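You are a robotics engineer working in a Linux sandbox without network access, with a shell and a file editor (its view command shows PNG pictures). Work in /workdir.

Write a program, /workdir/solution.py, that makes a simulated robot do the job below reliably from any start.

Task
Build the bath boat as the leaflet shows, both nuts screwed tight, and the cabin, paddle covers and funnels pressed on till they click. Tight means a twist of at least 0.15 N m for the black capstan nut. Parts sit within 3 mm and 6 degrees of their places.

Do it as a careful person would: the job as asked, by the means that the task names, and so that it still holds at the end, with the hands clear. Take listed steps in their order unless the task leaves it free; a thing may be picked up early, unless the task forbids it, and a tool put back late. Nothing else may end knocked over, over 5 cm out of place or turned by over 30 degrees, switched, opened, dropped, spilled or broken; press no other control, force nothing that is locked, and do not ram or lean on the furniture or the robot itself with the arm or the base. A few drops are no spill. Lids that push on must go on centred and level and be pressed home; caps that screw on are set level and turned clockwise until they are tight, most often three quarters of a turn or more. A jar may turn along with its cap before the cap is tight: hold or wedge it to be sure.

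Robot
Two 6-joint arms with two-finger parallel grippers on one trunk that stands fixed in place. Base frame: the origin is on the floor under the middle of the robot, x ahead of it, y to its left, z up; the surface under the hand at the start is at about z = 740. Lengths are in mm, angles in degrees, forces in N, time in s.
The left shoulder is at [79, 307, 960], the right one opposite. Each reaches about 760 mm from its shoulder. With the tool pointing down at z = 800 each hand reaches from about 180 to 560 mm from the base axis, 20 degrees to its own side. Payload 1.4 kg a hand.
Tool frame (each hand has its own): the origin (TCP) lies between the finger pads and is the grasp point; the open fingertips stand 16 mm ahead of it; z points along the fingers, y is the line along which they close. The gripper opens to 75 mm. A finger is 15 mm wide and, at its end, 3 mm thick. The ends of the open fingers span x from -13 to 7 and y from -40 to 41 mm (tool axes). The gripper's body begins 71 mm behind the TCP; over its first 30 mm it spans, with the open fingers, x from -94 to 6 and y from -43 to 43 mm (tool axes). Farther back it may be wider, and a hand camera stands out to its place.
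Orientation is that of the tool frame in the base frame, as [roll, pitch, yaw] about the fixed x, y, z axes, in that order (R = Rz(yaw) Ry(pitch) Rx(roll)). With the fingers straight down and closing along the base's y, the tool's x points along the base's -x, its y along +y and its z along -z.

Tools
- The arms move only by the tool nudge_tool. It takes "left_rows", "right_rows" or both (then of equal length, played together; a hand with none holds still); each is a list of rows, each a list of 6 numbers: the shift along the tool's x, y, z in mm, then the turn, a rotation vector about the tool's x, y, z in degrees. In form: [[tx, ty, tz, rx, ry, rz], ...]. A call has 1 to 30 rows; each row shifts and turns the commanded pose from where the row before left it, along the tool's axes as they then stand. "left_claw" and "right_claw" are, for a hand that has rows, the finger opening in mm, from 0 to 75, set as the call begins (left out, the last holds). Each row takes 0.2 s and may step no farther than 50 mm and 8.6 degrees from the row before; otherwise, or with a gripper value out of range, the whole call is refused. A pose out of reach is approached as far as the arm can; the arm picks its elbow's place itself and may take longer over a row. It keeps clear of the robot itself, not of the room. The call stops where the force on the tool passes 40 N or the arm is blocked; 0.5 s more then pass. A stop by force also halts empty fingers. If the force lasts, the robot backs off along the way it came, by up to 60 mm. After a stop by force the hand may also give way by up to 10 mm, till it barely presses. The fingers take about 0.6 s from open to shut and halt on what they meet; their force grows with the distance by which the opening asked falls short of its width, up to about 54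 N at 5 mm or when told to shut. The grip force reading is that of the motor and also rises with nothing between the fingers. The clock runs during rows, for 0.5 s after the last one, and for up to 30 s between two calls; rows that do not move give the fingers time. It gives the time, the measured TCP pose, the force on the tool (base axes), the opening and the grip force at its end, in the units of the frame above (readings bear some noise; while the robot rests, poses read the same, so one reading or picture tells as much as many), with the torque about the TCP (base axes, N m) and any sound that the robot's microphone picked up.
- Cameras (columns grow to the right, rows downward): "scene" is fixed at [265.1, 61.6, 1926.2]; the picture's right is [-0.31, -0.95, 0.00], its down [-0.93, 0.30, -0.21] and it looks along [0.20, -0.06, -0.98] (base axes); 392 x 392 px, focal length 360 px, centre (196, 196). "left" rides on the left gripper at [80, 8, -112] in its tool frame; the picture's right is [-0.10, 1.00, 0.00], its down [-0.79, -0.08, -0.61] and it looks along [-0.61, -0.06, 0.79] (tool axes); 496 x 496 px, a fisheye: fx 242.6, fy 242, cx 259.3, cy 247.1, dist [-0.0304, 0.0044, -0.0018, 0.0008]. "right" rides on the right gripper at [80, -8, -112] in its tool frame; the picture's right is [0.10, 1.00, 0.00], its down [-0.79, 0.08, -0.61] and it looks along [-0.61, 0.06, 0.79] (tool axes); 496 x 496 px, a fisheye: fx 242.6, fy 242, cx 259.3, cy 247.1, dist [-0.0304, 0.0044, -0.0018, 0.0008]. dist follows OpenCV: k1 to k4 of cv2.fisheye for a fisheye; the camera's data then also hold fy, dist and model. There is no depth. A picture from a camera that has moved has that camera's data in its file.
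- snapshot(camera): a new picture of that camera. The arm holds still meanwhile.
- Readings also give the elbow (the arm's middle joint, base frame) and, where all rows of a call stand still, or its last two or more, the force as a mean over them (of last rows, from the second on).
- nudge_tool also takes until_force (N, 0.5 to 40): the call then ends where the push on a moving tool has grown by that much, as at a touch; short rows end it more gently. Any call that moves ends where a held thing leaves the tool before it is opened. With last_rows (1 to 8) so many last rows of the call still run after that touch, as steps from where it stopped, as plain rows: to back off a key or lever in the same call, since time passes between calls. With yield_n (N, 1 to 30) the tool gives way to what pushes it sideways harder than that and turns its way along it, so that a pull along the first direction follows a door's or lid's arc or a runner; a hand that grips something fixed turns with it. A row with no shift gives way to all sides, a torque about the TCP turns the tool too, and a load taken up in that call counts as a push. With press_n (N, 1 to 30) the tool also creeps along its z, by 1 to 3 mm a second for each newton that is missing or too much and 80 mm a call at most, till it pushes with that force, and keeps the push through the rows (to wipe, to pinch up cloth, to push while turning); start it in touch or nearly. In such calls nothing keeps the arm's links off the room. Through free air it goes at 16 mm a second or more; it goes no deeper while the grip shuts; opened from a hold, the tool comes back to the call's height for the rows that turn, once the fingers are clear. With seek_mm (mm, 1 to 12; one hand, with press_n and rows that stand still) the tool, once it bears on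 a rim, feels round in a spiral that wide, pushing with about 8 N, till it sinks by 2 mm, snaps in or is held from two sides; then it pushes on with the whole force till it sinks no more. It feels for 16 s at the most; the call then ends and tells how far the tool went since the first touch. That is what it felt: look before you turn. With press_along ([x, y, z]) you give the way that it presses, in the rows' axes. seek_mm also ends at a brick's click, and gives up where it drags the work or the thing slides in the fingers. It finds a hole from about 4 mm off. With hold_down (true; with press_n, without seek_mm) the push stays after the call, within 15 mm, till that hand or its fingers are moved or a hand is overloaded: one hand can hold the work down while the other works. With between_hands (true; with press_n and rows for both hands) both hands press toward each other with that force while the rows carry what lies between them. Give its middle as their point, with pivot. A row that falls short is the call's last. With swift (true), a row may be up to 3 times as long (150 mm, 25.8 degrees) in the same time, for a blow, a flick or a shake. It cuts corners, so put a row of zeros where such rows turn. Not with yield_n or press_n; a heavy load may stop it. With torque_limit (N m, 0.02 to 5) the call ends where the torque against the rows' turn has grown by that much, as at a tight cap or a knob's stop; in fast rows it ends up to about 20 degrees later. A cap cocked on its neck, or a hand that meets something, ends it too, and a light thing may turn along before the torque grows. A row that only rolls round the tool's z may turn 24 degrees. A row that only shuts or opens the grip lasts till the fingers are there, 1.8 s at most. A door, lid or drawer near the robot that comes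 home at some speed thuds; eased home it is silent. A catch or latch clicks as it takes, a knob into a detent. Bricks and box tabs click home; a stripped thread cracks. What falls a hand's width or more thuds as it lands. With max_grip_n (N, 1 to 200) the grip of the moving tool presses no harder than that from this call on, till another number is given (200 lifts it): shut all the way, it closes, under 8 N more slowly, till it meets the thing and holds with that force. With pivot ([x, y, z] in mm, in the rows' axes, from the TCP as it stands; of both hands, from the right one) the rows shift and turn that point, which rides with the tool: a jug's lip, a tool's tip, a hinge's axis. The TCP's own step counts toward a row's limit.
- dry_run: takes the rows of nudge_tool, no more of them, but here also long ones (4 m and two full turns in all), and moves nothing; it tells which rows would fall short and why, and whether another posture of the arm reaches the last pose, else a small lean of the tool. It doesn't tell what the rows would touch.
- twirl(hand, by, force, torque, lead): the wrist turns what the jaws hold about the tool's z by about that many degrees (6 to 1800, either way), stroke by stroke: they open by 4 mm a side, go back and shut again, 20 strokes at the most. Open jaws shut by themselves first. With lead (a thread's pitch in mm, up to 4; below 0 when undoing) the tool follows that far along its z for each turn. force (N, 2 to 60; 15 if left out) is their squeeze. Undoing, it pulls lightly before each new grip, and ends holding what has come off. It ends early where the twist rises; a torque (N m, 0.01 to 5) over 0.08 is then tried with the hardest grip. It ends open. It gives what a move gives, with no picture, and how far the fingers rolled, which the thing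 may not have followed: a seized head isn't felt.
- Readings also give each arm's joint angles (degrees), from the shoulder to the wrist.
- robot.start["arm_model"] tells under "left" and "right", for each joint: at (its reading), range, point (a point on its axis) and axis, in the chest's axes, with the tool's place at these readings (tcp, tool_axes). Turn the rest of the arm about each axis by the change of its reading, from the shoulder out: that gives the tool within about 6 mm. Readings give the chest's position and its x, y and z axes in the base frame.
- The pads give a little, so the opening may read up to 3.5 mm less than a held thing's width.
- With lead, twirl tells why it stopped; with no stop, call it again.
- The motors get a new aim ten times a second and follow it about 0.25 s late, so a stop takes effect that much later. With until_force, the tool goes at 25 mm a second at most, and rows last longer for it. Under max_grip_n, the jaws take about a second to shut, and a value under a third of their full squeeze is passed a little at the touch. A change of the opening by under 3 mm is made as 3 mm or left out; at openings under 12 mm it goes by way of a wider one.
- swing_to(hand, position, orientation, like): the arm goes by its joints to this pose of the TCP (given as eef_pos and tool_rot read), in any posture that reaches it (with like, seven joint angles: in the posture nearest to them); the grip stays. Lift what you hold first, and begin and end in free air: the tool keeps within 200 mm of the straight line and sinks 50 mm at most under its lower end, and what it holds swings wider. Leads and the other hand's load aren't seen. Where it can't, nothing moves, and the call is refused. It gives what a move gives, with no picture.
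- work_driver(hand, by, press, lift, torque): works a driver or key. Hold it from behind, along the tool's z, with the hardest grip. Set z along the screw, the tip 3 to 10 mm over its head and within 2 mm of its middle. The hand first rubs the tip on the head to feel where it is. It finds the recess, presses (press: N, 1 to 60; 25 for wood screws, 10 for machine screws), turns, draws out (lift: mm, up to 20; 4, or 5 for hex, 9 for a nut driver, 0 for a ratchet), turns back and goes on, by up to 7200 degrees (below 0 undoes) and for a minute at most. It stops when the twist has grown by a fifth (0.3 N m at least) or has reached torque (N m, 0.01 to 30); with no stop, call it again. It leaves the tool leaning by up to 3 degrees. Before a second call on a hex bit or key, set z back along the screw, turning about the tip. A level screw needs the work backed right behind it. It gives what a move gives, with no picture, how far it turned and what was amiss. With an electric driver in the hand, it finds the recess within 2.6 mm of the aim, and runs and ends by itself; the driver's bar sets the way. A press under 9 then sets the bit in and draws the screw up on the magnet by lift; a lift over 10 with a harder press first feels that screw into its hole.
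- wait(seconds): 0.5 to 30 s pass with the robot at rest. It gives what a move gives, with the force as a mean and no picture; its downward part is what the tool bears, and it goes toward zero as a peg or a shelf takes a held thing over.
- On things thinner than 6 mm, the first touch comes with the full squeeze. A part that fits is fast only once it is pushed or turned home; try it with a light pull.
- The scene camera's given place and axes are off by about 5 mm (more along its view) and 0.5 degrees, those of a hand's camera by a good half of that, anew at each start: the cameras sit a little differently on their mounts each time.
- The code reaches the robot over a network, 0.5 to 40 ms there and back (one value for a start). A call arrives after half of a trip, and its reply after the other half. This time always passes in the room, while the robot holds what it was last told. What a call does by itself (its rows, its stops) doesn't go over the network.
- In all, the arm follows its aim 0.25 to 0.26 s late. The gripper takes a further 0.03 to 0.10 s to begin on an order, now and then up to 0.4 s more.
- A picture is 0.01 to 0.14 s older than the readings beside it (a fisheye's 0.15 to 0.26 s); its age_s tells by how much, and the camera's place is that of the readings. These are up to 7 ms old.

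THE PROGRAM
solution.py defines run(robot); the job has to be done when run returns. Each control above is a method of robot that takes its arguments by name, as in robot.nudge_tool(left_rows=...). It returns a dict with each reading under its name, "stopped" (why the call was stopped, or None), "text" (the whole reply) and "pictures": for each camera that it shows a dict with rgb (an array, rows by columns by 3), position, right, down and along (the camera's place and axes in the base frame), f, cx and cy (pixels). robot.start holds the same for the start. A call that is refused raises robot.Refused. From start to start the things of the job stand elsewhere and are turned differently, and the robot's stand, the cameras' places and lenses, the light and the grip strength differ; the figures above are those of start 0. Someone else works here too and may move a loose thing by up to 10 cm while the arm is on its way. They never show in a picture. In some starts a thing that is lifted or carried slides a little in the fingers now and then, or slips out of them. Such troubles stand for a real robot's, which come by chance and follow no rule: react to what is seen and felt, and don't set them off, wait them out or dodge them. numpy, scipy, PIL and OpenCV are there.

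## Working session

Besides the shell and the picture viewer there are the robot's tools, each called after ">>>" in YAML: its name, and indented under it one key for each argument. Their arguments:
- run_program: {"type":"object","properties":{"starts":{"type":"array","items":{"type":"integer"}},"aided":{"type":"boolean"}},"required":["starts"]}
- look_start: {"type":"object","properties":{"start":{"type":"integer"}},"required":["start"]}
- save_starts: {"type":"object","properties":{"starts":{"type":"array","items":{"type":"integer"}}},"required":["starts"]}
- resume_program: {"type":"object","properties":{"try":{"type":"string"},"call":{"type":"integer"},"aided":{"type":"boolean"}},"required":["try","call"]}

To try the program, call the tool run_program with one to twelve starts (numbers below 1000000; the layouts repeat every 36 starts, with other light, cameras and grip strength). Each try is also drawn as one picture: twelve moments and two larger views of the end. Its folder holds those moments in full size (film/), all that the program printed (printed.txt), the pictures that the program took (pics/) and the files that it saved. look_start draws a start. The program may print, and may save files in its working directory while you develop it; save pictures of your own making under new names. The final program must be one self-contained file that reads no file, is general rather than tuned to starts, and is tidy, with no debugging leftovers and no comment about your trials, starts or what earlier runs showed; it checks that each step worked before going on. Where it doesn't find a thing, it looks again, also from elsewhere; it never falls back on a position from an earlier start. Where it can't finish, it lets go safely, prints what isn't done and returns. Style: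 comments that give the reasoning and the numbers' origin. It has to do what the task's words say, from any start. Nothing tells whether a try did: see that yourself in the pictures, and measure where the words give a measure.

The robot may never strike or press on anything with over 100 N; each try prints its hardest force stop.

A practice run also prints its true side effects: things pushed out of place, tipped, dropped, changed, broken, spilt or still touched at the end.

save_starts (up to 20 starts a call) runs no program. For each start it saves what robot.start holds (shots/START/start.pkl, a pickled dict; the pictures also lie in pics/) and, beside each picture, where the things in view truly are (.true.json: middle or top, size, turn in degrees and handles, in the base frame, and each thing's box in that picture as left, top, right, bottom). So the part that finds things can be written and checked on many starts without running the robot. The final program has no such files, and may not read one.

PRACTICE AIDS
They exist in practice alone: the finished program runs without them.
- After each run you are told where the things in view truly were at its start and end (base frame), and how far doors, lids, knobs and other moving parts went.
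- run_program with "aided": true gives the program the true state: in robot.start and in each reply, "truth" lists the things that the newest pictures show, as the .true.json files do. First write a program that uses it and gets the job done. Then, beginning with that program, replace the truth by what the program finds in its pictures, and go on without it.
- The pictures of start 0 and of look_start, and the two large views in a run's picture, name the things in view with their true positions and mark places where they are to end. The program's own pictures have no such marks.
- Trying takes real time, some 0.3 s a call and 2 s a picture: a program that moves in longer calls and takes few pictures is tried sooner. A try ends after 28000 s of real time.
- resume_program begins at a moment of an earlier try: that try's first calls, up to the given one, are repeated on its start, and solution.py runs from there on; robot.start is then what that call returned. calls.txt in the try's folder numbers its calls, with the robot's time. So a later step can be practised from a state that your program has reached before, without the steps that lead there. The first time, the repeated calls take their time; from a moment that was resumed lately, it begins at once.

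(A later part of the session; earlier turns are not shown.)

```bash
cd /workdir && cat src/j_job.py
```

```text
from i_hands import *

# ----------------------------------------------------------------------- job

# Survey poses of the left hand (the right one's are mirrored): x, y, z, the way it faces, its tilt forward.
LOOKOUTS = ((400, 170, 970, -20, 18), (330, 130, 950, -15, 0), (340, 340, 950, 5, 0), (420, 390, 940, 40, 22),
            (520, 350, 920, 5, 30), (500, 140, 920, -10, 30))
LEDGES = {'deck': RIM + DECK, 'cabin': RIM + DECK + CABIN + 2}   # heights on the boat where a dropped part may lie


class Job:
    def __init__(self, robot):
        self.robot, self.things = robot, kit()
        self.world = World(robot, self.things)
        self.part = {thing.name: thing for thing in self.things}
        self.boat = [self.part['hull']]   # the parts that move as one
        self.pictures, self.grips, self.misses, self.table, self.hands = [], {}, [], None, None

    def lookout(self, arm, k):
        x, y, z, facing, tilt = LOOKOUTS[k]
        return arm.joints_for(shift(x, arm.sign * y, z) @ turn(z=arm.sign * facing) @ turn(y=180 - tilt))

    def glance(self, arm, q):
        """Go to q, take a picture and calibrate on the fingers and the hull."""
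        world, hull = self.world, self.part['hull']
        with suppress(Setback):   # a picture from nearby will do
            arm.follow(q)
        picture = world.look(arm)
        self.pictures.append(picture)
        world.observe(picture)
        if hull.T is None:
            for score, T in sightings(world, [picture], hull)[:1]:
                if score > 0.45:
                    world.place(hull, shift(T[0, 3], T[1, 3], TABLE_Z) @ turn(z=heading(T[:, 0])), [25, 25, 0.1, 0.05, 0.05, 6])
        if hull.T is not None:
            world.observe(picture, hull)

    def calibrate(self, arm):
        visited, home = [arm.q], self.lookout(arm, 0)
        for k in range(8):
            target = apply(self.part['hull'].T, [60 * (k % 3 - 1), 0, 20])
            T = viewpoints(arm, target, (330, 260)[k % 2])
            x, y, z = np.concatenate([apply(T, BODY_POINTS), fingers_at(T, 75)], axis=1).T
            # The room isn't known yet, but this box over the middle of the table is free.
            options = arm.joints_for(T[((x > SHELF) & (x < 620) & (np.abs(y) < 480) & (z > TABLE_Z + 110)).all(0)])
            if len(options):
                apart = np.linalg.norm((options[:, None] - visited) * [1, 1, 1, 1, 1, 0.4], axis=2).min(1)
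                visited.append(options[np.argmax(apart)])
                self.glance(arm, [home, visited[-1]])
        with suppress(Setback):
            arm.follow([home, arm.parked])

    def survey(self):
        for arm in self.world.arms:
            arm.swing(arm.parked)
        doubt = self.world.P.copy()
        for arm in self.world.arms:
            for k in range(len(LOOKOUTS)):
                self.glance(arm, [self.lookout(arm, k)])
            arm.swing(arm.parked)
        hull = self.part['hull']
        if hull.T is None:
            raise Setback('the hull is nowhere to be seen')
        for arm in self.world.arms:
            self.calibrate(arm)
        # The first pictures were fitted from a poor guess, so start the filter anew from where it has got to.
        for _ in range(2):
            self.world.P = doubt.copy()
            self.world.loosen(hull, [25, 25, 0.1, 0.05, 0.05, 6])
            self.world.review(self.pictures[::-1], [None, hull])

    def take_stock(self):
        """Find all parts in the survey's pictures. The small pale ones come last: they resemble patches of the cabin."""
        world, part = self.world, self.part
        pale = [part['ballast bar'], part['wheelhouse']]
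        assign(world, self.pictures, [thing for thing in self.things if thing.T is None and thing.colours and thing not in pale], self.things)
        assign(world, self.pictures, pale, self.things)
        if part['wheels'].T is not None and part['mast'].T is not None:
            wheels, mast = part['wheels'].middle(), part['mast'].middle()
            world.place(part['holder'], shift(*wheels[:2], TABLE_Z) @ turn(z=heading(mast - wheels) - heading(SOCKET)), LYING)
            for thing in self.things:
                if thing.T is not None and thing.pinches and not thing.perches:
                    allow_leaning(world, thing, [part['holder']])
        world.review(self.pictures, [thing for thing in self.things if thing.T is not None and thing.colours])
        for thing in self.things:
            thing.lost = thing.T is None and bool(thing.colours)
        self.table = Table(world, self.pictures)
        self.pictures = []
        self.hands = Hands(world, self.table, self.boat)

    def views_of(self, place, distance):
        """Three views of a place for a free hand: the steepest, and two from other sides."""
        relief, views = self.table.relief(), []
        for arm in sorted(self.world.arms, key=lambda arm: np.linalg.norm(place - arm.shoulder) + 300 * bool(arm.held)):
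            T = viewpoints(arm, place, distance)
            T = T[relief.admits(arm, T) & (relief.over(fingers_at(T, 75), 14) > (90 if arm.held else 25))]
            sights = unit((T @ arm.mount)[:, :3, 3] - place)
            merit = sights[:, 2].copy()
            while len(T) and len(views) < 3:
                k = np.argmax(merit)
                views.append((arm, T[k]))
                merit -= np.maximum(0.5 - np.linalg.norm(sights - sights[k], axis=1), 0)
        return views

    def spot(self, thing, pictures, level, enough):
        """Search pictures for a thing that stands so high over the table. Places where it was missed twice don't count."""
        world, relief = self.world, self.table.relief()
        others = [other for other in self.things if other.T is not None and not other.holder]
        misses = np.reshape([place for other, place in self.misses if other is thing], (-1, 3))

        def allowed(place):
            borne = thing in self.boat or relief.grown[14][cells(place)] > TABLE_Z + level - 5
            return borne and relief.room[cells(place)] and (np.linalg.norm(misses - place, axis=1) < 20).sum() < 2
        thing.stands = [raised(rest, level) for rest in thing.perches + thing.rests]
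        small = [other for other in others if other.shape.radius < 80 and -4 < other.middle()[2] - TABLE_Z - level - 4 < 45]
        assign(world, pictures, [thing], small, enough, allowed)
        if thing.T is not None and thing not in self.boat:
            allow_leaning(world, thing, others)

    def find(self, thing):
        """Look for a thing that isn't where it was: first around there, then all over the table, and on the boat too."""
        world, pictures = self.world, []
        was = {other: other.T for other in (self.boat if thing in self.boat else [thing])}
        levels = [thing.T[2, 3] - TABLE_Z] if thing in self.boat else [0] + [
            level for name, level in LEDGES.items() if self.part[name] in self.boat]
        views = [(arm, arm.pose_at(self.lookout(arm, k))) for arm in world.arms for k in range(len(LOOKOUTS))]
        if thing.T is not None:
            self.misses.append((thing, thing.middle()))
            views = self.views_of(np.r_[thing.middle()[:2], TABLE_Z], 290) + views[::1 if thing.middle()[1] > 0 else -1]
        for arm, T in views:
            self.hands.use(arm)
            travel(arm, self.table.relief(), T, None if arm.held else 75)
            pictures.append(world.look(arm))
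            for level in levels if len(pictures) > 1 else ():
                for other in was:
                    other.T = None
                self.spot(thing, pictures, level, np.interp(len(pictures), [2, len(views)], [0.55, 0.25]))
                thing.lost = thing.T is None
                for other, T in was.items():
                    if thing.lost:
                        other.T = T
                    elif other is not thing:
                        world.tie(other, thing, thing.T @ inv(was[thing]) @ T, [0.3] * 6)
                if not thing.lost:
                    return
        self.misses = []
        raise Setback(f'the {thing.name} is nowhere to be seen')

    def fetch(self, thing, goal):
        """Get the thing into a hand that can bring it to its goal. Returns the symmetry it will get there with."""
        if thing.shape not in self.grips:
            self.grips[thing.shape] = Grips(thing)
        for _ in range(6):
            if thing.lost:
                self.find(thing)
            route = Route(self.table, thing, self.grips[thing.shape], goal)
            if not thing.holder:
                hold = route.first_hold()
                if np.isinf(hold.cost):
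                    self.hands.tow(thing)
                    continue
                self.hands.pick(thing, hold)
            stop = route.best_stop()
            if np.isinf(stop.cost):
                raise Setback(f'no way to put down the {thing.name}')
            if stop.symmetry is not None:
                return stop.symmetry
            self.hands.put_down(thing, stop.pose)
            if goal is None:
                return None
        raise Setback(f'the {thing.name} gets no nearer to its place')

    def moor(self):
        """Set the hull where both hands can work on it."""
        hull = self.part['hull']
        if not hull.holder:
            self.berth, blocking = self.table.berth(hull, [self.part['holder'], self.part['deck']])
            for thing in [arm.held for arm in self.world.arms if arm.held] + blocking:
                self.fetch(thing, None)
        if self.berth is not None:
            self.fetch(hull, self.berth)
            self.hands.put_down(hull, self.berth)

    def sits(self, slot, arm=None, wanted=2):
        """Whether a part is on its place, but for the last of the way. One view can't tell high from near, so it takes two."""
        world, hands, thing, base = self.world, self.hands, self.part[slot.part], self.part[slot.base]
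        seats = slot.T @ thing.symmetries
        seat = seats[np.argmax(((base.T @ seats)[:, :3, :3] * thing.T[:3, :3]).sum((1, 2)))]
        height = np.clip((thing.T - base.T @ seat)[2, 3], 0, slot.rest)
        world.tie(thing, base, raised(base.T @ seat, height), [1.2, 1.2, 2.5, 2.5, 2.5, 1.5])
        world.jostle(self.boat, 1, 0.4)
        marks = [other for other in hands.landmarks(base) if other is not thing]

        def right():
            off = twist_to(base.T @ seat, thing.T)
            print('   misfit', count, off)   # dbg
            off[2] -= np.clip(off[2], 0, 1.5 * slot.rest)
            if slot.screws:   # once on its post a nut can't be askew; and if it has caught, it must not be lifted again
                return np.linalg.norm(off[:3]) < 6
            return np.linalg.norm(off[:3]) < 2.7 and np.linalg.norm(off[3:]) < 5   # the task allows 3 mm and 6 degrees
        count = sum(thing in hands.see(eye, *marks, thing, unsettled=thing) for eye in (hands.watcher, arm) if eye)
        for eye, T in self.views_of(thing.middle(), 200):
            if count >= wanted and right():
                return True
            hands.use(eye)
            travel(eye, self.table.relief(), T, 75)
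            count += thing in hands.see(eye, *marks, thing, unsettled=thing)
        thing.lost = count == 0
        return count > 0 and right()

    def mount(self, slot):
        thing, base, hands, arm = self.part[slot.part], self.part[slot.base], self.hands, None
        if thing not in self.boat:
            symmetry = self.fetch(thing, base.T @ slot.T)
            arm = thing.holder
            try:
                hands.insert(thing, slot, base, symmetry)
            except Setback:
                if not hands.clicked():   # the click's jolt may stop the arm
                    raise
            self.boat.append(thing)
            hands.release(arm)
        if not (slot.spot and hands.clicked()) and not self.sits(slot, arm):
            self.boat.remove(thing)
            raise Setback(f'the {thing.name} does not sit right')
        if slot.screws:
            arm = hands.screw(thing, slot, base)
            if not self.sits(slot, arm, 1) or (thing.T - base.T @ slot.T)[2, 3] > 3:
                thing.lost = False
                raise Setback(f'the {thing.name} is not down on the deck')
        if slot.spot:
            if not hands.clicked():
                hands.press(thing, slot.spot)
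            self.world.tie(thing, base, frame(thing.T, (base.T @ slot.T)[:3, 3]), [0.3] * 6)

    def persist(self, step, *arguments):
        """Carry out a step; after a setback, see how things stand and go on from there."""
        for attempt in range(10):
            try:
                if attempt:
                    self.hands.regroup()
                for thing in self.boat:
                    if thing.lost:
                        self.find(thing)
                return step(*arguments)
            except Setback as setback:
                reason = setback
                print('  SETBACK', reason)   # dbg
        raise reason

    def withdraw(self):
        """Lay down whatever is still held, and get both hands clear."""
        for arm in self.world.arms:
            if arm.held:
                self.fetch(arm.held, None)
        self.hands.use(None)


def run(robot):
    job, left = Job(robot), list(SLOTS)
    try:
        job.survey()
        job.take_stock()
        with suppress(Setback):   # the boat may still be built where it lies
            job.persist(job.moor)
        job.persist(job.withdraw)
        while left:
            job.persist(job.mount, left[0])
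            del left[0]
        print('The boat is built.')
    except Setback as setback:
        print(f'Stopped: {setback}. Not done: {", ".join(slot.part for slot in left)}.')
    if job.hands:
        try:
            job.persist(job.withdraw)
        except Setback as setback:
            print(f'The hands are not clear: {setback}.')
```

```bash
cd /workdir && cat src/i_hands.py
```

```text
from h_plan import *

# ------------------------------------------------------------------ handling

SQUEEZE = 30   # N: holds the heaviest part ten times over, and is harmless to hard plastic
PITCH = 1.25   # of the posts' M8 thread
TIGHT = 0.27   # N m: the 0.15 asked for, and more than the joints' friction can add to the reading


class Hands:
    """Takes, lays down and fits parts, aiming by the hand's own camera."""

    def __init__(self, world, table, boat):
        self.world, self.table, self.boat = world, table, boat
        self.watcher = None   # the idle arm, while its camera is on the work

    def use(self, arm, aim=None):
        """Only one arm works at a time; the other waits, raised, on its own side."""
        for other in sorted(self.world.arms, key=lambda other: other is not self.watcher):
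            other.aimed = None
            if (other is not arm or other is self.watcher) and np.abs(other.q - other.parked).max() > 5:
                travel(other, self.table.relief(), other.pose_at(other.parked))
        self.watcher = None
        if arm:
            arm.aimed = aim

    def clicked(self):
        """Whether a click was heard since the last part was brought to the boat."""
        return any(arm.clicks for arm in self.world.arms)

    # ---- looking

    def see(self, arm, *things, unsettled=None):
        """Take a picture and fit these things in it, in this order. Returns the fits of those that were found."""
        world, found = self.world, {}
        picture = world.look(arm)
        for thing in things:
            if thing.holder is arm:
                world.jostle([thing], 0.2, 0.3)
                upsets = [world.sliding([thing], 3, 6), world.sliding([thing], 6, 25)]
            elif thing.holder:
                upsets = [world.sliding([thing], 3, 6)]
            elif thing is unsettled:
                upsets = [world.spread(thing, [4, 4, 6, 8, 8, 6])]
            elif thing not in self.boat:
                upsets = [world.sliding([thing], 8, 10), world.spread(thing, [5, 5, 5, 12, 12, 8])]
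            else:
                upsets = [] if set(found) & set(self.boat) else [world.sliding(self.boat, 8, 4)]
            fit = world.observe(picture, thing, 0.56, upsets)
            if fit:
                found[thing] = fit
        return found

    def landmarks(self, base):
        """The big parts of the boat, and the base; the deck first, as it hides most of the hull."""
        return sorted((thing for thing in self.boat if thing is base or thing.name in ('hull', 'deck', 'roof')),
                      key=lambda thing: thing.name != 'deck')

    def sees_boat(self, arm, base):
        """Look at the held part and the boat, with both cameras if they are there. Whether enough of the boat showed."""
        held = [arm.held] * bool(arm.held)
        fits = list(self.see(arm, *held, *self.landmarks(base)).items())
        if self.watcher:
            fits += self.see(self.watcher, *self.landmarks(base), *held).items()
        return sum(fit.length for thing, fit in fits if thing in self.boat) > 100

    def approach(self, arm, T, base, claw=None, poses=()):
        """Go to a pose over the boat, and make sure where the boat is. Given the poses to come, the other camera joins in."""
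        world, relief = self.world, self.table.relief()
        travel(arm, relief, T, claw)
        world.jostle(self.boat, 2, 0.7)
        if poses:
            world.jostle([arm.held], 1.5, 1)
            path = vantage(world, relief, arm, base, poses)
            if path is not None:
                self.watcher = world.other(arm)
                self.watcher.follow(path, 75)
        if not self.sees_boat(arm, base):
            self.landmarks(None)[0].lost = True
            raise Setback('the boat is not where it was')

    # ---- taking and laying down

    def close_in(self, arm, thing, tool, claw):
        """Come near a thing on the table, looking at it from two distances. tool gives the pose for a distance."""
        self.use(arm, tool(0))
        travel(arm, self.table.relief(), tool(BACK_OFF), claw)
        depth = apply(thing.T, thing.shape.corners)[:, 2].max() - apply(tool(0), (0, 0, 16))[2]
        for back in (BACK_OFF, np.clip(depth + 4, 18, 32)):
            arm.settle(tool(back), back / 5, turn_tolerance=3)
            self.world.jostle([thing], 1.5, 1.5)
            if not self.see(arm, thing):
                thing.lost = True
                raise Setback(f'the {thing.name} is not where it was')

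    def pick(self, thing, hold):
        arm, world = hold.arm, self.world

        def tool(back):
            middle = apply(thing.T, hold.middle)
            return shift(*middle) @ turn(z=hold.skew) @ shift(*-middle) @ thing.T @ hold.pose @ shift(z=-back)
        self.close_in(arm, thing, tool, hold.opening)
        arm.settle(tool(0), 1.2, turn_tolerance=1.5, tries=3)
        T = inv(arm.pose()) @ thing.T
        arm.grip(0, max_grip_n=SQUEEZE)
        if not max(hold.width - 5, 1.5) < arm.opening < hold.width + 2 + abs(hold.skew) / 3:
            world.jostle([thing], 4, 8)
            raise Setback(f'the fingers missed the {thing.name}')
        # The fingers centre the pinch between them and turn it square to themselves.
        middle = apply(T, hold.middle)
        closing = T[:3, :3] @ hold.pose[:3, 1]
        square = frame(rot(unit(np.cross(closing, [0, 1, 0])) * angle_between(closing, [0, 1, 0])))
        pinch = middle * [1, 0, 1]
        world.place(thing, shift(*pinch) @ square @ shift(*-middle) @ T, [1.5, 0.5, 1, 1, 1.5, 1.5], arm, pinch)
        arm.held, arm.pinch, arm.span, arm.planned = thing, pinch, arm.opening, hold
        arm.step_to(raised(arm.pose(), 35), learn=False, speed=0.2)
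        self.see(arm, thing)

    def let_go(self, arm):
        """Book the held thing as standing where it is now."""
        thing, arm.held = arm.held, None
        self.world.place(thing, thing.pose(), LYING)

    def release(self, arm):
        """Open by 5 mm a side, which no part has anything in the way of, and back off along the fingers."""
        self.let_go(arm)
        arm.grip(arm.opening + 10)
        arm.step_to(arm.pose() @ shift(z=-BACK_OFF), learn=False, speed=0.25)
        arm.swing(arm.command)

    def put_down(self, thing, T):
        arm = thing.holder
        self.use(arm, T @ inv(thing.T))
        travel(arm, self.table.relief(), raised(arm.aimed, 20))
        self.see(arm, thing)
        arm.settle(raised(T, 5) @ inv(thing.T), 2.5, turn_tolerance=2)
        arm.step_to(raised(T, -2.5) @ inv(thing.T), learn=False, speed=0.1)
        self.release(arm)
        self.world.place(thing, laid_flat(thing, thing.T, thing.rests), LYING)
        thing.lost = not self.see(arm, thing)

    def tow(self, thing):
        """Slide a thing along with 5 N on its top: the rubber fingertips grip it far better than the table does."""
        arm, touch, way = self.table.tow(thing)
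        self.close_in(arm, thing, lambda back: thing.T @ touch @ shift(z=-back), 40)
        arm.grip(0)
        arm.settle(thing.T @ touch, 1.5, tries=2)
        arm.push(arm.command, 5)
        arm.sweep(shift(*way) @ arm.pose(), force=5)
        self.world.place(thing, shift(*way) @ thing.T, LYING)
        arm.step_to(raised(arm.pose(), 45), learn=False, speed=0.25)
        thing.lost = True

    # ---- fitting

    def insert(self, thing, slot, base, symmetry):
        """Slide a held part onto its place.

        The parts have about 0.6 mm of play, and the arm lands as far off from stroke to stroke.
        So it tries with a light touch till the part sinks; rubbing or pressing would drag the boat.
        """
        arm, world = thing.holder, self.world

        def seat():
            return base.T @ slot.T @ symmetry

        def tool(height):
            return raised(seat(), height) @ inv(thing.T)

        def offset():   # under load, the arm bends and reads too low
            return thing.pose()[:3, 3] - seat()[:3, 3] + 0.4 * max(arm.force[2], 0) * UP

        def look():
            self.sees_boat(arm, base)
            if np.linalg.norm(twist_to(held, thing.T)[3:]) > 10:
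                raise Setback(f'the {thing.name} has turned in the fingers')

        def slide_home():
            """Whether the part goes all the way, rather than tipping or slipping in the fingers."""
            for _ in range(5):
                if offset()[2] > slot.rest + 1.5 and arm.force[2] < 7:
                    arm.go_on(min(offset()[2] - slot.rest + 2, 14), 0)
                    print('   home', offset(), arm.force)   # dbg
            if arm.force[2] > 4:   # or the hand would spring down as it lets go
                arm.swing(arm.q)
            world.jostle(self.boat, 1, 0.4)
            world.jostle([thing], 1, 2)
            self.sees_boat(arm, base)
            print('   there', offset(), twist_to(seat(), thing.pose())[3:], arm.force)   # dbg
            return (self.clicked() or offset()[2] - slot.rest < min(0.5 * (slot.depth - slot.rest), 6)
                    and np.linalg.norm(offset()[:2]) < 3 and np.linalg.norm(twist_to(seat(), thing.pose())[3:5]) < 5)
        self.use(arm, tool(0))
        held, arm.clicks, world.other(arm).clicks = thing.T, 0, 0
        # It comes from the side that is away from whatever stands next to its place.
        shifts = 5 * about(2, np.arange(0, 360, 15))[..., 0]
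        heights = self.table.relief().over(load_points(arm, frame(None, shifts) @ tool(slot.depth + 8)), 6)
        aside = 8 * unit(shifts[heights > 0].sum(0).round())
        self.approach(arm, shift(*aside) @ tool(slot.depth + 18), base, None,
                      [tool(slot.depth), tool(0), tool(slot.depth + 30), tool(0) @ shift(z=-BACK_OFF)])
        aims = np.mgrid[-3:3.1:0.25, -3:3.1:0.25].reshape(2, -1).T
        chance = (1 + (aims ** 2).sum(1) / 0.6) ** -2.0   # of the part being truly centred when it seems to be there
        way = arm.way_down(tool(slot.depth + 3), aside / 2)
        print('   aside', aside, way)   # dbg
        lead = way * DEAD_BAND
        for attempt in range(20):
            aim = aims[np.argmax(chance)]
            new = arm.come_down(shift(*aim) @ tool(slot.depth + 3), way, lead)
            if np.linalg.norm(arm.force) > 9:
                raise Setback(f'something is in the way of the {thing.name}')
            if np.linalg.norm(arm.force) < 3.5:
                lead = new if lead is None else lead + (new - lead) / min(attempt + 1, 3)
            look()
            print('   hover', aim, offset() - slot.depth * UP, twist_to(seat(), thing.pose())[3:], arm.force)   # dbg
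            if offset()[2] > slot.depth - 2.3:
                if np.linalg.norm(offset()[:2] - aim) > 1.3 or offset()[2] > slot.depth + 10:
                    continue
                chance *= 1 - 0.6 * np.exp(-0.5 * ((aims - offset()[:2]) ** 2).sum(1) / 0.55 ** 2)
                arm.go_on(offset()[2] - slot.depth + 5.5, way)
                print('   down', offset() - slot.depth * UP, arm.force)   # dbg
            if offset()[2] < slot.depth - 2.3:
                if slide_home():
                    arm.clashes = world.other(arm).clashes = 0
                    return
                arm.step_to(raised(arm.pose(), slot.depth + 8 - offset()[2]), learn=False, speed=0.15)
                look()
            world.jostle(self.boat, 0.3, 0.1)
        raise Setback(f'the {thing.name} does not go on')

    def screw(self, nut, slot, base):
        """Turn a nut down its post, stroke by stroke, till it is tight.

        The hand presses down meanwhile: unweighted, the boat would turn along at 0.06 N m.
        """
        world, seat = self.world, base.T @ slot.T
        gap = np.clip(nut.T[2, 3] - seat[2, 3], 0, slot.rest)

        def tool(yaw, height=0.0):   # the fingertips reach to 6 mm from the nut's underside
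            return frame(about(2, yaw) @ DOWN, apply(base.T @ slot.T, (0, 0, gap + 22 + height)))
        # The longest stroke that an arm has room for, with 20 degrees to spare; it spans whole ribs of the nut.
        costs = np.array([hold_costs(arm, self.table.relief(without=nut), tool(np.arange(0, 360, 5)), 36) for arm in world.arms])
        costs = np.array([np.max([np.roll(costs, k, axis=1) for k in range(9 * ribs + 5)], axis=0) + 12 / ribs for ribs in (1, 2, 3, 4)])
        if np.isinf(costs.min()):
            raise Setback(f'no hand stands upright over the {nut.name}')
        ribs, which, k = np.unravel_index(np.argmin(costs), costs.shape)
        arm, start, stroke = world.arms[which], 5 * k, 45 * (ribs + 1)
        print('   screw', arm.side, start, stroke, costs.min(), gap)   # dbg
        self.use(arm)
        self.approach(arm, tool(start, 36), base, 44)
        arm.settle(tool(start, 25), 2, tries=3)
        for _ in range(3600 // stroke):
            arm.settle(tool(start), 1.5, tries=3)
            arm.follow([arm.command] * 2 + [arm.q + arm.spring(arm.q, 10)], claw=0, max_grip_n=SQUEEZE)
            if abs(arm.opening - 26) > 4:
                raise Setback(f'the fingers missed the {nut.name}')
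            try:
                arm.sweep(frame(tool(start - stroke), arm.pose()[:3, 3] - PITCH * stroke / 360 * UP), -stroke, 10, torque_limit=0.15)
                tight = False
            except Setback:
                tight = self.tighten(arm)
            turned = wrap(start - heading(-arm.pose()[:, 0]) - 100) + 100
            print('   stroke', round(turned), arm.force, arm.torque, arm.opening, arm.pose()[:3, 3] - tool(0)[:3, 3])   # dbg
            gap = 0 if tight else max(gap - PITCH * turned / 360, 0)
            world.tie(nut, base, raised(base.T @ slot.T, gap), [0.2] * 6)
            if tight:
                arm.grip(40)
                arm.step_to(raised(arm.pose(), 45), learn=False, speed=0.25)
                world.jostle(self.boat, 3, 3)
                return arm
            arm.sweep(tool(start, 3), turned, claw=40)
            world.jostle(self.boat, 3, 2)
            self.sees_boat(arm, base)
        raise Setback(f'the {nut.name} does not get tight')

    def tighten(self, arm):
        """Wind on in small steps. The twist must show both in the reading and in how far the last joint trails."""
        arm.follow([arm.command, arm.q + arm.spring(arm.q, 15)], claw=0, max_grip_n=200)
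        T, start = arm.pose(), arm.q - arm.joints_for(arm.pose())
        for angle in range(3, 25, 3):
            q = start + arm.joints_for(twisted(T, np.r_[0, 0, 0, -angle * UP]))
            arm.follow([q + arm.spring(q, 15 + angle / 4)])
            twist = min(arm.torque[2], ((arm.command - arm.q - DEAD_BAND) * STIFFNESS)[5])
            print('   tighten', angle, round(twist, 2), arm.torque[2], arm.force)   # dbg
            if twist > TIGHT or angle >= 9 and twist < 0.08:
                break
        arm.swing(arm.q)
        return twist > TIGHT

    def press(self, thing, spot):
        """Press on a spot with shut fingertips, harder and harder, till it clicks."""
        relief, arms = self.table.relief(), self.world.arms
        T = np.array([self.table.touches(arm, apply(thing.T, spot), 30) for arm in arms])
        costs = np.array([hold_costs(arm, relief, raised(poses, 4), 0) for arm, poses in zip(arms, T)]) + 16 * (1 + T[..., 2, 2])
        if np.isinf(costs.min()):
            raise Setback(f'no hand gets at the {thing.name}')
        which, k = np.unravel_index(np.argmin(costs), costs.shape)
        arm, offset = arms[which], T[which, k, :3, 3] - apply(thing.T, spot)

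        def tool(height):
            return frame(T[which, k], apply(thing.T, spot) + offset + height * UP)
        self.use(arm, tool(0))
        self.approach(arm, tool(25), thing, 40)
        arm.grip(0)
        way = arm.way_down(tool(3), 4 * unit(apply(thing.T, spot) - apply(self.boat[0].T, (-10, 0, 0))) * ('cover' in thing.name))
        lead = arm.come_down(tool(3), way, way * DEAD_BAND)
        self.sees_boat(arm, thing)
        if np.linalg.norm(twist_to(arm.pose(), tool(3))[:2]) > 1.5:
            arm.come_down(tool(3), way, lead)
        arm.go_on(8, way)
        touch = arm.command
        for force in (10, 18, 25, 31, 35):
            arm.push(touch, force)
            print('   pushed', arm.side, force, apply(arm.pose(), (0, 0, 16)) - apply(thing.T, spot), arm.force)   # dbg
            if self.clicked():
                break
        arm.push(touch, 0)
        arm.step_to(tool(45), learn=False, speed=0.25)
        arm.grip(50)
        if not self.clicked():
            raise Setback(f'the {thing.name} does not click')

    def regroup(self):
        """After a setback: note what didn't work, and get the hands clear, the watching one first."""
        for arm in sorted(self.world.arms, key=lambda arm: arm is not self.watcher):
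            if arm.held and (arm.opening < 1.5 or 'left the tool' in str(arm.reply['stopped'])):
                arm.held.lost = True
                self.let_go(arm)
            if arm.aimed is not None:
                arm.failed.append(arm.aimed)
            if arm.held:
                arm.planned.failures += 1
            with suppress(Setback):
                if arm is self.watcher:
                    travel(arm, self.table.relief(), arm.pose_at(arm.parked))
                    self.watcher = None
                elif arm.pose()[2, 3] < TABLE_Z + 160:
                    arm.swing(arm.q)
                    if not arm.held:
                        arm.grip(arm.opening + 12)
                    arm.follow(np.clip(arm.joints_for(raised(arm.pose() @ shift(z=-15), 20)[None]), LOWEST, HIGHEST), speed=0.2)
```

```bash
cd /workdir && cat src/h_plan.py src/f_search.py
```

```text
from g_motion import *

# ------------------------------------------------------------------ planning

BACK_OFF = 50.0    # the hand comes and goes along its fingers over this length
REGRASP = 3.0      # the cost of taking a part once more; a lean of 45 degrees costs 1


class Grips:
    """All the ways to hold a thing: the tool's poses in the thing's frame, the pinches, and what each costs."""

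    def __init__(self, thing):
        rows, shape = [], thing.shape
        # Where the pinch lies on the pads: how far behind their tips, how far aside, and the cost of that.
        seats = [(8, 0, 0), (5, 0, 0.3), (2.5, 0, 0.8)]
        if (shape.high - shape.low).min() < 12:   # on a flat thing, leaning fingers only get a corner down to it
            seats += [(2.5, 3.5, 1.2), (2.5, -3.5, 1.2)]
        approach = frame(None, np.outer(np.arange(-1, 30, 2.5), -UP))

        def fits(T, opening):
            return (shape.material(fingers_at(T @ approach, opening).reshape(-1, 3)) == UNKNOWN).all()
        for middle, axis, width, cost in thing.pinches:
            closing, first = np.eye(3)[axis], -np.eye(3)[0 if axis == 2 else 2]
            signs = (1, -1) if thing.folds == 1 or axis == 2 or any(middle[:2]) else (1,)   # symmetry gives the rest
            angles = (0,) if axis == 2 and not thing.folds else range(0, 360, 5 if thing.name == 'rudder' else 10)
            for sign, angle, (depth, aside, extra) in product(signs, angles, seats):
                along = rot(angle * closing) @ first
                T = frame(np.c_[np.cross(sign * closing, along), sign * closing, along], middle) @ shift(aside, 0, depth - 16)
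                body = np.abs(apply(T, BODY_POINTS) - shape.middle) - (shape.high - shape.low) / 2
                if body.max(1).min() > 10 and fits(T, width + 2):
                    rows.append((T, middle, width, width + (16 if fits(T, width + 20) else 10), cost + extra))
        self.poses, self.middles, self.widths, self.openings, self.costs = (np.array(column) for column in zip(*rows))


def hold_costs(arm, relief, T, opening):
    """What it costs to work at each of a stack of tool poses: infinite where it can't be done."""
    cost, opening = np.full(len(T), np.inf), np.minimum(opening + np.zeros(len(T)), 75)
    lean = np.arccos(np.clip(-T[:, 2, 2], -1, 1)) / RAD
    tips = T[:, 2, 3] + 16 * T[:, 2, 2] - 6 * np.abs(T[:, 2, 0]) - (opening / 2 + 3) * np.abs(T[:, 2, 1])
    k = np.flatnonzero((lean < np.where(opening > 0, 55, 63)) & (tips > TABLE_Z + 0.8))
    back = T[k] @ shift(z=-BACK_OFF)
    joints = arm.joints_for(np.stack([T[k], back, raised(T[k], 45)]))
    margin = arm.margin(joints).min(0)
    k, back, margin = k[margin > 3], back[margin > 3], margin[margin > 3]
    free = relief.admits(arm, T[k]) & relief.admits(arm, back)
    k, back, margin = k[free], back[free], margin[free]
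    points = np.concatenate([fingers_at(pose, opening[k]) for pose in (T[k], (T[k] + back) / 2, back)], axis=1)
    sight = unit(T[k, :3, :3] @ (arm.mount[:3, 3] - [0, 0, 16]))[:, 2]   # the steeper the view, the better it aims
    cost[k] = ((lean[k] / 45) ** 2 + 2 * np.maximum(1 - margin / 20, 0) ** 2 + 2 * (1 - sight) ** 2
               + 0.6 * (relief.over(points, 6) < 0.8) + np.where(relief.over(points, 2) < 0.8, np.inf, 0))
    cost[k] += 0.7 * (relief.over(apply(T[k], np.linspace((18, 0, 0), arm.mount[:3, 3], 20)), 6) < 0)   # the view is blocked
    # Within 200 mm of the trunk the robot often refuses a pose.
    cost[k] += (np.maximum(210 - np.minimum(apply(back, BODY_POINTS)[..., 0].min(1), T[k, 0, 3] - 20), 0) / 30) ** 2
    for F in arm.failed:   # within 40 mm and 25 degrees
        cost += 2 * ((np.linalg.norm(T[:, :3, 3] - F[:3, 3], axis=1) < 40) & ((T[:, :3, :3] * F[:3, :3]).sum((1, 2)) > 2.81))
    return cost


def stop_costs(arm, relief, thing, grips, poses, play=14):
    """For each pose of a thing and each grip: the cost at the best of the poses that look the same, and which that is."""
    T = (poses[:, None] @ thing.symmetries)[:, :, None] @ grips.poses
    opening = np.broadcast_to(grips.widths + play, T.shape[:3]).ravel()
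    cost = hold_costs(arm, relief, T.reshape(-1, 4, 4), opening).reshape(T.shape[:3])
    return cost.min(1), cost.argmin(1)


class Table:
    """What is known of the table: the room that the hands may use, and the ground that parts may be laid on."""

    def __init__(self, world, pictures):
        self.world = world
        things = [thing for thing in world.things if thing.T is not None]
        corners = np.vstack([apply(thing.T, thing.shape.corners) for thing in things])
        # The walls look like the table, so they aren't seen. No part lies nearer to one than 95 mm.
        self.room = grown(convex_region(np.vstack([corners] + [arm.shoulder for arm in world.arms])), 80) > 0
        i, j = np.mgrid[2:GRID[0]:4, 2:GRID[1]:4]
        points = np.stack([CORNER[0] + CELL * i, CORNER[1] + CELL * j, 0 * i + TABLE_Z], -1).reshape(-1, 3)
        votes, count = np.zeros((2, len(points)))
        for picture in pictures:
            P = apply(inv(picture.T), points)
            pixels, distance = picture.project(P), np.linalg.norm(P, axis=1)
            k = np.flatnonzero(picture.shows(pixels) & (distance < 600))
            k = k[~np.isfinite(cast_scene(world.bodies(picture), unit(P[k]))[0])]
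            lit = picture.sample(pixels[k], picture.raw).mean(-1) > 0.72 * picture.table.mean()   # the floor is darker
            votes[k] += lit * picture.sample(pixels[k], picture.likeness(TABLE)) / distance[k] ** 2
            count[k] += 1 / distance[k] ** 2
        bare, other = (np.kron(x.reshape(i.shape), np.ones((4, 4))) > 0 for x in (votes > 0.5 * count, votes < 0.5 * count))
        covered = grown((Relief(things, self.room).height > TABLE_Z).astype(np.uint8), 24) > 0
        ground = bare | (convex_region(corners) > 0) & (covered | ~other)
        ground = cv2.morphologyEx(ground.astype(np.uint8), cv2.MORPH_CLOSE, np.ones((13, 13)))
        self.ground = (ground > 0) & (depth_in(self.room) > 40)
        self.reserved = np.zeros(GRID, bool)   # where the boat is to be built

    def relief(self, without=None):
        return Relief([thing for thing in self.world.things
                       if thing.T is not None and not thing.holder and thing is not without], self.room)

    def stages(self, thing, relief, fineness):
        """Poses in which a thing can be laid down, at roomy places within easy reach."""
        space = depth_in(self.ground & ~self.reserved & (relief.height <= TABLE_Z))
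        turned = np.array([turn(z=yaw) @ rest for rest in thing.rests for yaw in
                           np.arange(0, 360 if thing.folds or rest[2, 2] < 0.99 else 1, 15 if thing.shape.radius > 100 else 30 / fineness)])
        outlines = apply(turned, thing.shape.skeleton)[..., :2]
        i, j = np.nonzero(space[::6, ::6] > 20)
        places = CORNER + 6 * CELL * np.c_[i, j]
        gaps = np.array([space[cells(place + outlines)].min(1) for place in places]).reshape(len(places), len(turned))
        far = np.array([np.linalg.norm(places - arm.shoulder[:2], axis=1) for arm in self.world.arms])
        cost = (np.abs(far.min(0) - 370) + 0.3 * far.max(0)) / 100 - np.minimum(gaps, 45).mean(1) / 15
        chosen, poses = [], []
        for k in np.argsort(cost):
            apart = (np.linalg.norm(places[chosen] - places[k], axis=1) > 55 / fineness).all()
            if apart and gaps[k].max() > 12 and len(chosen) < 22 * fineness ** 2.5:
                chosen.append(k)
                poses += list(shift(*places[k], TABLE_Z) @ turned[gaps[k] > 12])
        return np.array(poses).reshape(-1, 4, 4)

    def touches(self, arm, spot, most_lean):
        """Poses in which the lowest corner of the shut fingertips touches a spot."""
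        lean, side, roll = np.mgrid[-15:most_lean + 1:5, -15:16:5, -105:106:15].reshape(3, -1)
        R = about(2, heading(spot - arm.shoulder)) @ about(1, 180 - lean) @ about(0, side) @ about(2, roll)
        corner = np.clip(-8 * R[:, 2], -1, 1) * [6, 2.7, 16]
        return frame(R, spot - (R * corner[:, None]).sum(-1))

    def tow(self, thing):
        """For a thing that no hand can take: an arm, its touch on the thing's top, and the way to slide it to a better place."""
        relief, outline = self.relief(without=thing), apply(thing.T, thing.shape.skeleton)
        spot = apply(thing.T, thing.pinches[0][0])
        spot[2] = Relief([thing], self.room).grown[2][cells(spot)]
        space, ground, best = depth_in(relief.height <= TABLE_Z), depth_in(self.ground), (np.inf,)
        for arm in self.world.arms:
            T = self.touches(arm, spot, 60)
            first = hold_costs(arm, self.relief(), raised(T, 6), 0)
            T, first = T[np.argsort(first)[:60]], np.sort(first)[:60]
            for angle, length in product(range(0, 360, 15), (50, 80, 110, 140)):
                way = length * about(2, angle)[:, 0]
                gaps = [space[cells(outline + k * way)].min() for k in np.linspace(0.2, 1, 12)]
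                cost = (first + hold_costs(arm, relief, shift(*way) @ raised(T, 6), 0) + 8 * np.mean(np.less(gaps, 5))
                        + abs(np.linalg.norm((spot + way - arm.shoulder)[:2]) - 400) / 25 - min(gaps[-1], 40) / 20
                        + max(20 - ground[cells(spot + way)], 0))
                if cost.min() < best[0]:
                    best = cost.min(), arm, inv(thing.T) @ T[np.argmin(cost)], way
        if np.isinf(best[0]):
            raise Setback(f'no hand gets at the {thing.name}')
        return best[1:]

    def berth(self, hull, fixed):
        """Where to build the boat, and what lies in the way there.

        The nuts need an upright hand, which reaches about 460 mm from its shoulder; leaning, it reaches 600 with ease.
        """
        others = [thing for thing in self.world.things if thing is not hull and thing.T is not None]
        distances = [depth_in(Relief([thing], self.room).height <= TABLE_Z) for thing in others]
        support = depth_in(self.ground)
        x, y = np.mgrid[-184:151:8, -32:33:8].reshape(2, -1)
        body = np.c_[x, y, 0 * x][(np.abs(y) < np.interp(x, [-151, -150, 85, 150], [9, 37, 37, 2]))]
        envelope = np.vstack([body] + [(x, y, 0) for x in (-40, -25, -10, 5, 20) for y in (-56, -44, 44, 56)])
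        x, y, yaw = np.mgrid[370:501:8, -108:109:12, -30:31:6].reshape(3, -1)
        T = frame(about(2, yaw + 90 * np.sign(hull.T[1, 0])), np.c_[x, y, 0 * x + TABLE_Z])
        T = np.concatenate([hull.T[None], T])
        moved = np.arange(len(T)) > 0
        points = apply(T, [(x, 0, 0) for x in (*POSTS, -10, -166, 112)])[..., :2]
        left, right = (np.linalg.norm(points - arm.shoulder[:2], axis=2) for arm in self.world.arms)

        def excess(value, limit, scale):
            return (np.maximum(value - limit, 0) / scale) ** 2
        cost = (excess(np.minimum(left, right)[:, :2], 405, 22).sum(1) + excess(np.maximum(left, right)[:, 2], 440, 70)
                + excess(right[:, 3:], 560, 50).sum(1) + excess(-points[..., 0].min(1), -330, 25) + 2.0 * moved
                + excess(-points[:, 2, 0], -392, 10) + excess(-points[:, 3, 0], -375, 12)
                + excess(-support[cells(apply(T, body))].min(1), -22, 6) * moved)
        gaps = np.array([distance[cells(apply(T, envelope))].min(1) for distance in distances])
        blocking = gaps < np.where(moved, 20, 10)
        cost += np.array([50 if thing in fixed else 1.5 for thing in others]) @ blocking
        best = np.argmin(cost)
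        self.reserved = grown(convex_region(apply(T[best], envelope)), 24) > 0
        return T[best] if best else None, [thing for thing, blocks in zip(others, blocking[:, best]) if blocks and thing not in fixed]


class Route:
    """The cheapest way for a thing to its goal, with either arm, laying it down and taking it anew where that pays.

    Without a goal, any free place on the table will do.
    """

    def __init__(self, table, thing, grips, goal=None):
        self.thing, self.grips, self.goal = thing, grips, goal
        self.arms, self.relief = table.world.arms, table.relief(without=thing)
        self.stages, self.onward = np.zeros((0, 4, 4)), np.zeros(0)
        # The cost that remains once an arm holds the thing by a grip
        self.remaining = np.array([self.goal_costs(arm, grips)[0] for arm in self.arms])
        for fineness, enough in ((1, -1 if thing.holder else REGRASP + 1.5), (2, 30)):
            if (self.best_stop() if thing.holder else self.first_hold()).cost < enough:
                break
            self.stages = table.stages(thing, self.relief, fineness)
            cost = np.array([self.stage_costs(arm, grips)[0] for arm in self.arms])   # by arm, stage and grip
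            for _ in range(3):
                self.onward = (cost + (grips.costs + self.remaining)[:, None]).min((0, 2)) + REGRASP
                self.onward = self.onward if goal is not None else np.zeros(len(self.stages))
                self.remaining = np.minimum(self.remaining, (cost + self.onward[:, None]).min(1, initial=np.inf))

    def goal_costs(self, arm, grips):
        if self.goal is None:
            return np.full((2, len(grips.poses)), np.inf)
        cost, symmetry = stop_costs(arm, self.relief, self.thing, grips, self.goal[None], 8)
        return 1.5 * cost[0] + grips.costs, symmetry[0]

    def stage_costs(self, arm, grips):
        parts = [stop_costs(arm, self.relief, self.thing, grips, poses) for poses in
                 np.array_split(self.stages, 1 + len(self.stages) * len(self.thing.symmetries) * len(grips.poses) // 4000)]
        return [np.concatenate(column) for column in zip(*parts)]

    def first_hold(self):
        """The cheapest way to take the thing where it lies.

        At the edge of the reach the hand can't choose its heading, so a small thing may be taken askew.
        """
        thing, best = self.thing, SimpleNamespace(cost=np.inf)
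        for skew in (0, 12, -12, 24, -24, 36, -36) if thing.shape.radius < 60 else (0,):
            T = shift(*thing.middle()) @ turn(z=skew) @ shift(*-thing.middle()) @ thing.T
            for arm, remaining in zip(self.arms, self.remaining):
                cost, symmetry = stop_costs(arm, self.relief, thing, self.grips, T[None], 14 + abs(skew) / 3)
                total = cost[0] + self.grips.costs + remaining + (3 + abs(skew) / 8 if skew else 0)
                k = np.argmin(total)
                if total[k] < best.cost:
                    S = thing.symmetries[symmetry[0, k]]
                    best = SimpleNamespace(cost=total[k], arm=arm, pose=S @ self.grips.poses[k], skew=skew,
                                           middle=apply(S, self.grips.middles[k]), width=self.grips.widths[k],
                                           opening=self.grips.openings[k] + abs(skew) / 3, failures=0)
        return best

    def best_stop(self):
        """For the thing as it is held now: the pose to bring it to, and the symmetry if that is its goal."""
        thing, arm, best = self.thing, self.thing.holder, SimpleNamespace(cost=np.inf)
        slip = twist_to(arm.planned.pose, inv(thing.T))
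        slip *= (np.abs(slip) > [3, 3, 3, 6, 6, 6]).any()   # the plan's margins allow for less

        def held(share):
            return SimpleNamespace(poses=twisted(arm.planned.pose, share * slip)[None], widths=np.array([arm.planned.width]), costs=0)
        (cost,), (k,) = self.goal_costs(arm, held(1))
        if cost < best.cost:
            symmetry = thing.symmetries[k]
            best = SimpleNamespace(cost=cost + 2 * arm.planned.failures, pose=self.goal @ symmetry, symmetry=symmetry)
        for share in (1, 0.7, 0.4, 0):   # what has turned too far in the fingers to be laid flat is let down on a corner
            if len(self.stages) and (share == 1 or np.isinf(best.cost)):
                costs, symmetries = (column[:, 0] for column in self.stage_costs(arm, held(share)))
                costs += np.minimum(self.onward, 40)
                k = np.argmin(costs)
                if costs[k] < best.cost:
                    T = self.stages[k] @ thing.symmetries[symmetries[k]]
                    T = T if share == 1 else T @ held(share).poses[0] @ thing.T
                    best = SimpleNamespace(cost=costs[k], pose=raised(T, TABLE_Z - apply(T, thing.shape.corners)[:, 2].min()), symmetry=None)
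        return best
from e_world import *

# ------------------------------------------------------------------- finding

LYING = np.array([4, 4, 0.2, 0.3, 0.3, 5])   # the spread of a pose on the table that isn't refined yet


def hand_mask(picture):
    """The pixels that the hand itself hides, or that lie outside the fisheye's circle."""
    if 'hand' not in picture.maps:
        steps = np.arange(0, picture.size, 4) + 1.5
        pixels = np.stack(np.meshgrid(steps, steps), -1).reshape(-1, 2)
        tool = inv(picture.arm.mount)
        hidden = np.isfinite(cast_scene([(picture.fingers, tool), (HAND_BODY, tool)], picture.rays(pixels))[0])
        hidden = (hidden | ~picture.shows(pixels, 2)).reshape(len(steps), -1).astype(np.uint8)
        picture.maps['hand'] = cv2.resize(cv2.dilate(hidden, np.ones((3, 3))), (picture.size,) * 2,
                                          interpolation=cv2.INTER_NEAREST) > 0
    return picture.maps['hand']


def patches(picture, thing):
    """The places where a patch of the thing's colours suggests that it lies."""
    like = np.max([picture.likeness(colour) for colour in thing.colours], axis=0)
    mask = ((like > 0.5) & (like > picture.likeness(TABLE)) & ~hand_mask(picture)).astype(np.uint8)
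    mask = cv2.morphologyEx(mask, cv2.MORPH_CLOSE, np.ones((3, 3)))
    count, labels, stats, centres = cv2.connectedComponentsWithStats(mask)
    height = apply(thing.stands[-1], thing.pinches[0][0])[2]   # the colours are those round its first pinch
    side = np.sort(thing.shape.high - thing.shape.low)
    places = []
    for i in np.argsort(-stats[1:, 4]) + 1:
        place = picture.on_plane(centres[i], TABLE_Z + height)
        distance = np.linalg.norm(place - picture.T[:3, 3])
        area = stats[i, 4] * (distance / picture.focal[0]) ** 2
        if stats[i, 4] >= 8 and distance < 750 and thing.least < area < 2 * side[1] * side[2]:
            places.append(place)
    return places


def region_match(picture, thing, T, reach):
    """Paint the thing at pose T and slide that over the picture by up to reach mm.

    Returns a score (1: every pixel has its colour and none of them lies just outside) and the pose.
    """
    shape, seen = thing.shape, inv(picture.T) @ T
    pixels = picture.project(apply(seen, shape.corners))
    step = max(1.0, np.ptp(pixels, axis=0).max() / 48)
    slide = int(reach * picture.focal[0] / np.linalg.norm(apply(seen, shape.middle)) / step) + 1
    columns, rows = (np.arange(a - (3 + slide) * step, b + (3 + slide) * step, step) for a, b in zip(pixels.min(0), pixels.max(0)))
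    grid = np.stack(np.meshgrid(columns, rows), -1)
    inner = grid[slide:-slide, slide:-slide]
    painted = cast_scene([(shape, seen)], picture.rays(inner.reshape(-1, 2)), picture.T[2, :3])[1].reshape(inner.shape[:2])
    solid = painted != UNKNOWN
    known = picture.shows(grid, 1) & (picture.sample(grid, hand_mask(picture).astype(np.float32)) < 0.5)
    around = (cv2.dilate(solid.astype(np.uint8), np.ones((5, 5))) > 0) & ~solid
    table = picture.sample(grid, picture.likeness(TABLE))

    def correlate(values, template):
        return cv2.matchTemplate((values * known).astype(np.float32), template.astype(np.float32), cv2.TM_CCORR)

    colours = set(painted[solid]) - {GLARE, SHADED}
    if not colours:
        return 0.0, T
    like = {colour: picture.sample(grid, picture.likeness(colour)) for colour in colours}
    total = sum(correlate(like[colour] - 0.5 * table, painted == colour) for colour in colours)
    total = total - correlate(np.max([like[colour] for colour in colours], axis=0) * (1 - table), around)
    total /= np.isin(painted, list(colours)).sum()
    row, column = np.unravel_index(np.argmax(total), total.shape)
    middle = apply(T, shape.middle)
    pixel = picture.project(apply(seen, shape.middle)) + step * (np.array([column, row]) - slide)
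    return float(total[row, column]), shift(*(picture.on_plane(pixel, middle[2]) - middle)) @ T


def in_view(picture, place, radius):
    """How well a picture shows a ball: the share of it that is clear, over the square of its distance in m."""
    around = place + radius * np.array([[0, 0, 0], [1, 0, 0], [-1, 0, 0], [0, 1, 0], [0, -1, 0], [0.7, 0.7, 0], [-0.7, 0.7, 0],
                                        [0.7, -0.7, 0], [-0.7, -0.7, 0]])
    pixels = picture.project(apply(inv(picture.T), around))
    clear = picture.shows(pixels) & (picture.sample(pixels, hand_mask(picture).astype(np.float32)) < 0.5)
    return clear.mean() ** 4 / (np.linalg.norm(place - picture.T[:3, 3]) / 1000) ** 2


def guess_pose(world, picture, thing, place):
    """Try every way in which the thing could lie at a place. Returns the best score and pose."""
    guesses = []
    for rest in thing.stands:
        span = 360 if rest[2, 2] < 0.99 else 360 / thing.folds if thing.folds else 1
        for yaw in np.arange(0, span, 15):
            T = shift(place[0], place[1], TABLE_Z) @ turn(z=yaw) @ rest
            guesses.append(region_match(picture, thing, T, 8 + 0.5 * thing.shape.radius))
    guesses.sort(key=lambda guess: -guess[0])
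    return [lay(world, picture, thing, T) for score, T in guesses[:4] if score > max(0.2, 0.7 * guesses[0][0])]


def sightings(world, pictures, thing, allowed=lambda place: True):
    """All that looks like the thing in these pictures, as (score, pose), the best first.

    What lies on the table shows at the same place from everywhere; the leaflet's drawings don't.
    """
    shown = [(i, *place) for i, picture in enumerate(pictures) for place in patches(picture, thing) if allowed(place)]
    shown, found, size = np.reshape(shown, (-1, 4)), [], 12 + 0.6 * thing.shape.radius
    for _ in range(16):
        if len(shown) == 0:
            break
        near = np.linalg.norm(shown[:, None, 1:] - shown[:, 1:], axis=2) < size
        group = near[np.argmax(near.sum(1))]
        place, witnesses, shown = np.median(shown[group, 1:], axis=0), shown[group, 0], shown[~group]
        quality = np.array([in_view(picture, place, 0.8 * thing.shape.radius) for picture in pictures])
        views = [i for i in np.argsort(-quality)[:6] if quality[i] >= 0.2 * quality.max()]
        if len(witnesses) < 0.5 * min(len(views), 4):
            continue
        options = []
        for i in [i for i in views if i in witnesses][:4]:
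            for score, T in guess_pose(world, pictures[i], thing, place):
                # Glare or the arm's shadow may spoil every third view.
                regions = np.sort([region_match(pictures[k], thing, T, 10)[0] for k in views])[len(views) // 3:]
                options.append((score * np.clip(regions.mean() / 0.7, 0, 1), T))
            if max([score for score, T in options], default=0) > 0.6:
                break
        if options:
            found.append(max(options, key=lambda option: option[0]))
    return sorted(found, key=lambda option: -option[0])


def lay(world, picture, thing, T):
    """Refine a guess of a thing lying on the table. Returns a score and the pose."""
    seen = inv(picture.T) @ T
    G = both(inv(picture.T)) @ lever(T[:3, 3] - apply(T, thing.shape.middle)) * [3, 3, 0.3, 0.3, 0.3, 6]
    covariance = G @ G.T + world.doubt(picture, T)
    fit = search_pose(picture, thing.shape, seen, covariance, world.bodies(picture, thing)[:2])
    return (fit.score + fit.support) / 2, picture.T @ fit.T


def laid_flat(thing, T, rests):
    """The pose nearest to T in which the thing lies in one of these ways."""
    def misfit(pose):
        return np.linalg.norm(twist_to(T, pose)[2:])
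    options = []
    for rest in rests:
        for S in thing.symmetries:
            M = T[:3, :3] @ (rest @ S)[:3, :3].T
            yaw = heading((M[0, 0] + M[1, 1], M[1, 0] - M[0, 1]))
            options.append(shift(*apply(T, thing.shape.middle)[:2], TABLE_Z) @ turn(z=yaw) @ rest @ S)
    return min(options, key=misfit)


def footprint(thing, T):
    return cv2.convexHull(apply(T, thing.shape.corners)[:, :2].astype(np.float32))


def gap_to(outline, place):
    """How far a place lies outside a convex outline (negative: inside)."""
    return -cv2.pointPolygonTest(outline, (float(place[0]), float(place[1])), True)


def assign(world, pictures, things, others, enough=0.3, allowed=lambda place: True):
    """Give each of these things the best of its sightings that is off the others and that no twin has taken."""
    taken = [footprint(thing, thing.T) for thing in others if thing.T is not None and not thing.holder]

    def free(place):
        return allowed(place) and all(gap_to(outline, place) > 3 for outline in taken)
    found = {}
    for thing in things:   # twins share their shape, and so their sightings
        if thing.shape not in found:
            found[thing.shape] = sightings(world, pictures, thing, free)
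            print('   sightings', thing.name, [(round(float(s), 2), *apply(T, thing.shape.middle).astype(int).tolist()) for s, T in found[thing.shape]])   # dbg
    options = [(score, thing, T) for thing in things for score, T in found[thing.shape]]
    for score, thing, T in sorted(options, key=lambda option: -option[0]):
        if score > enough and thing.T is None and free(apply(T, thing.shape.middle)):
            world.place(thing, laid_flat(thing, T, thing.stands), LYING)
            taken.append(footprint(thing, thing.T))


def allow_leaning(world, thing, others):
    """What overlaps one of the others may lean on it."""
    corners = apply(thing.T, thing.shape.corners)
    if any(gap_to(footprint(other, other.T), corner) < 2 for other in others for corner in corners):
        world.loosen(thing, [0, 0, 4, 8, 8, 0])
```

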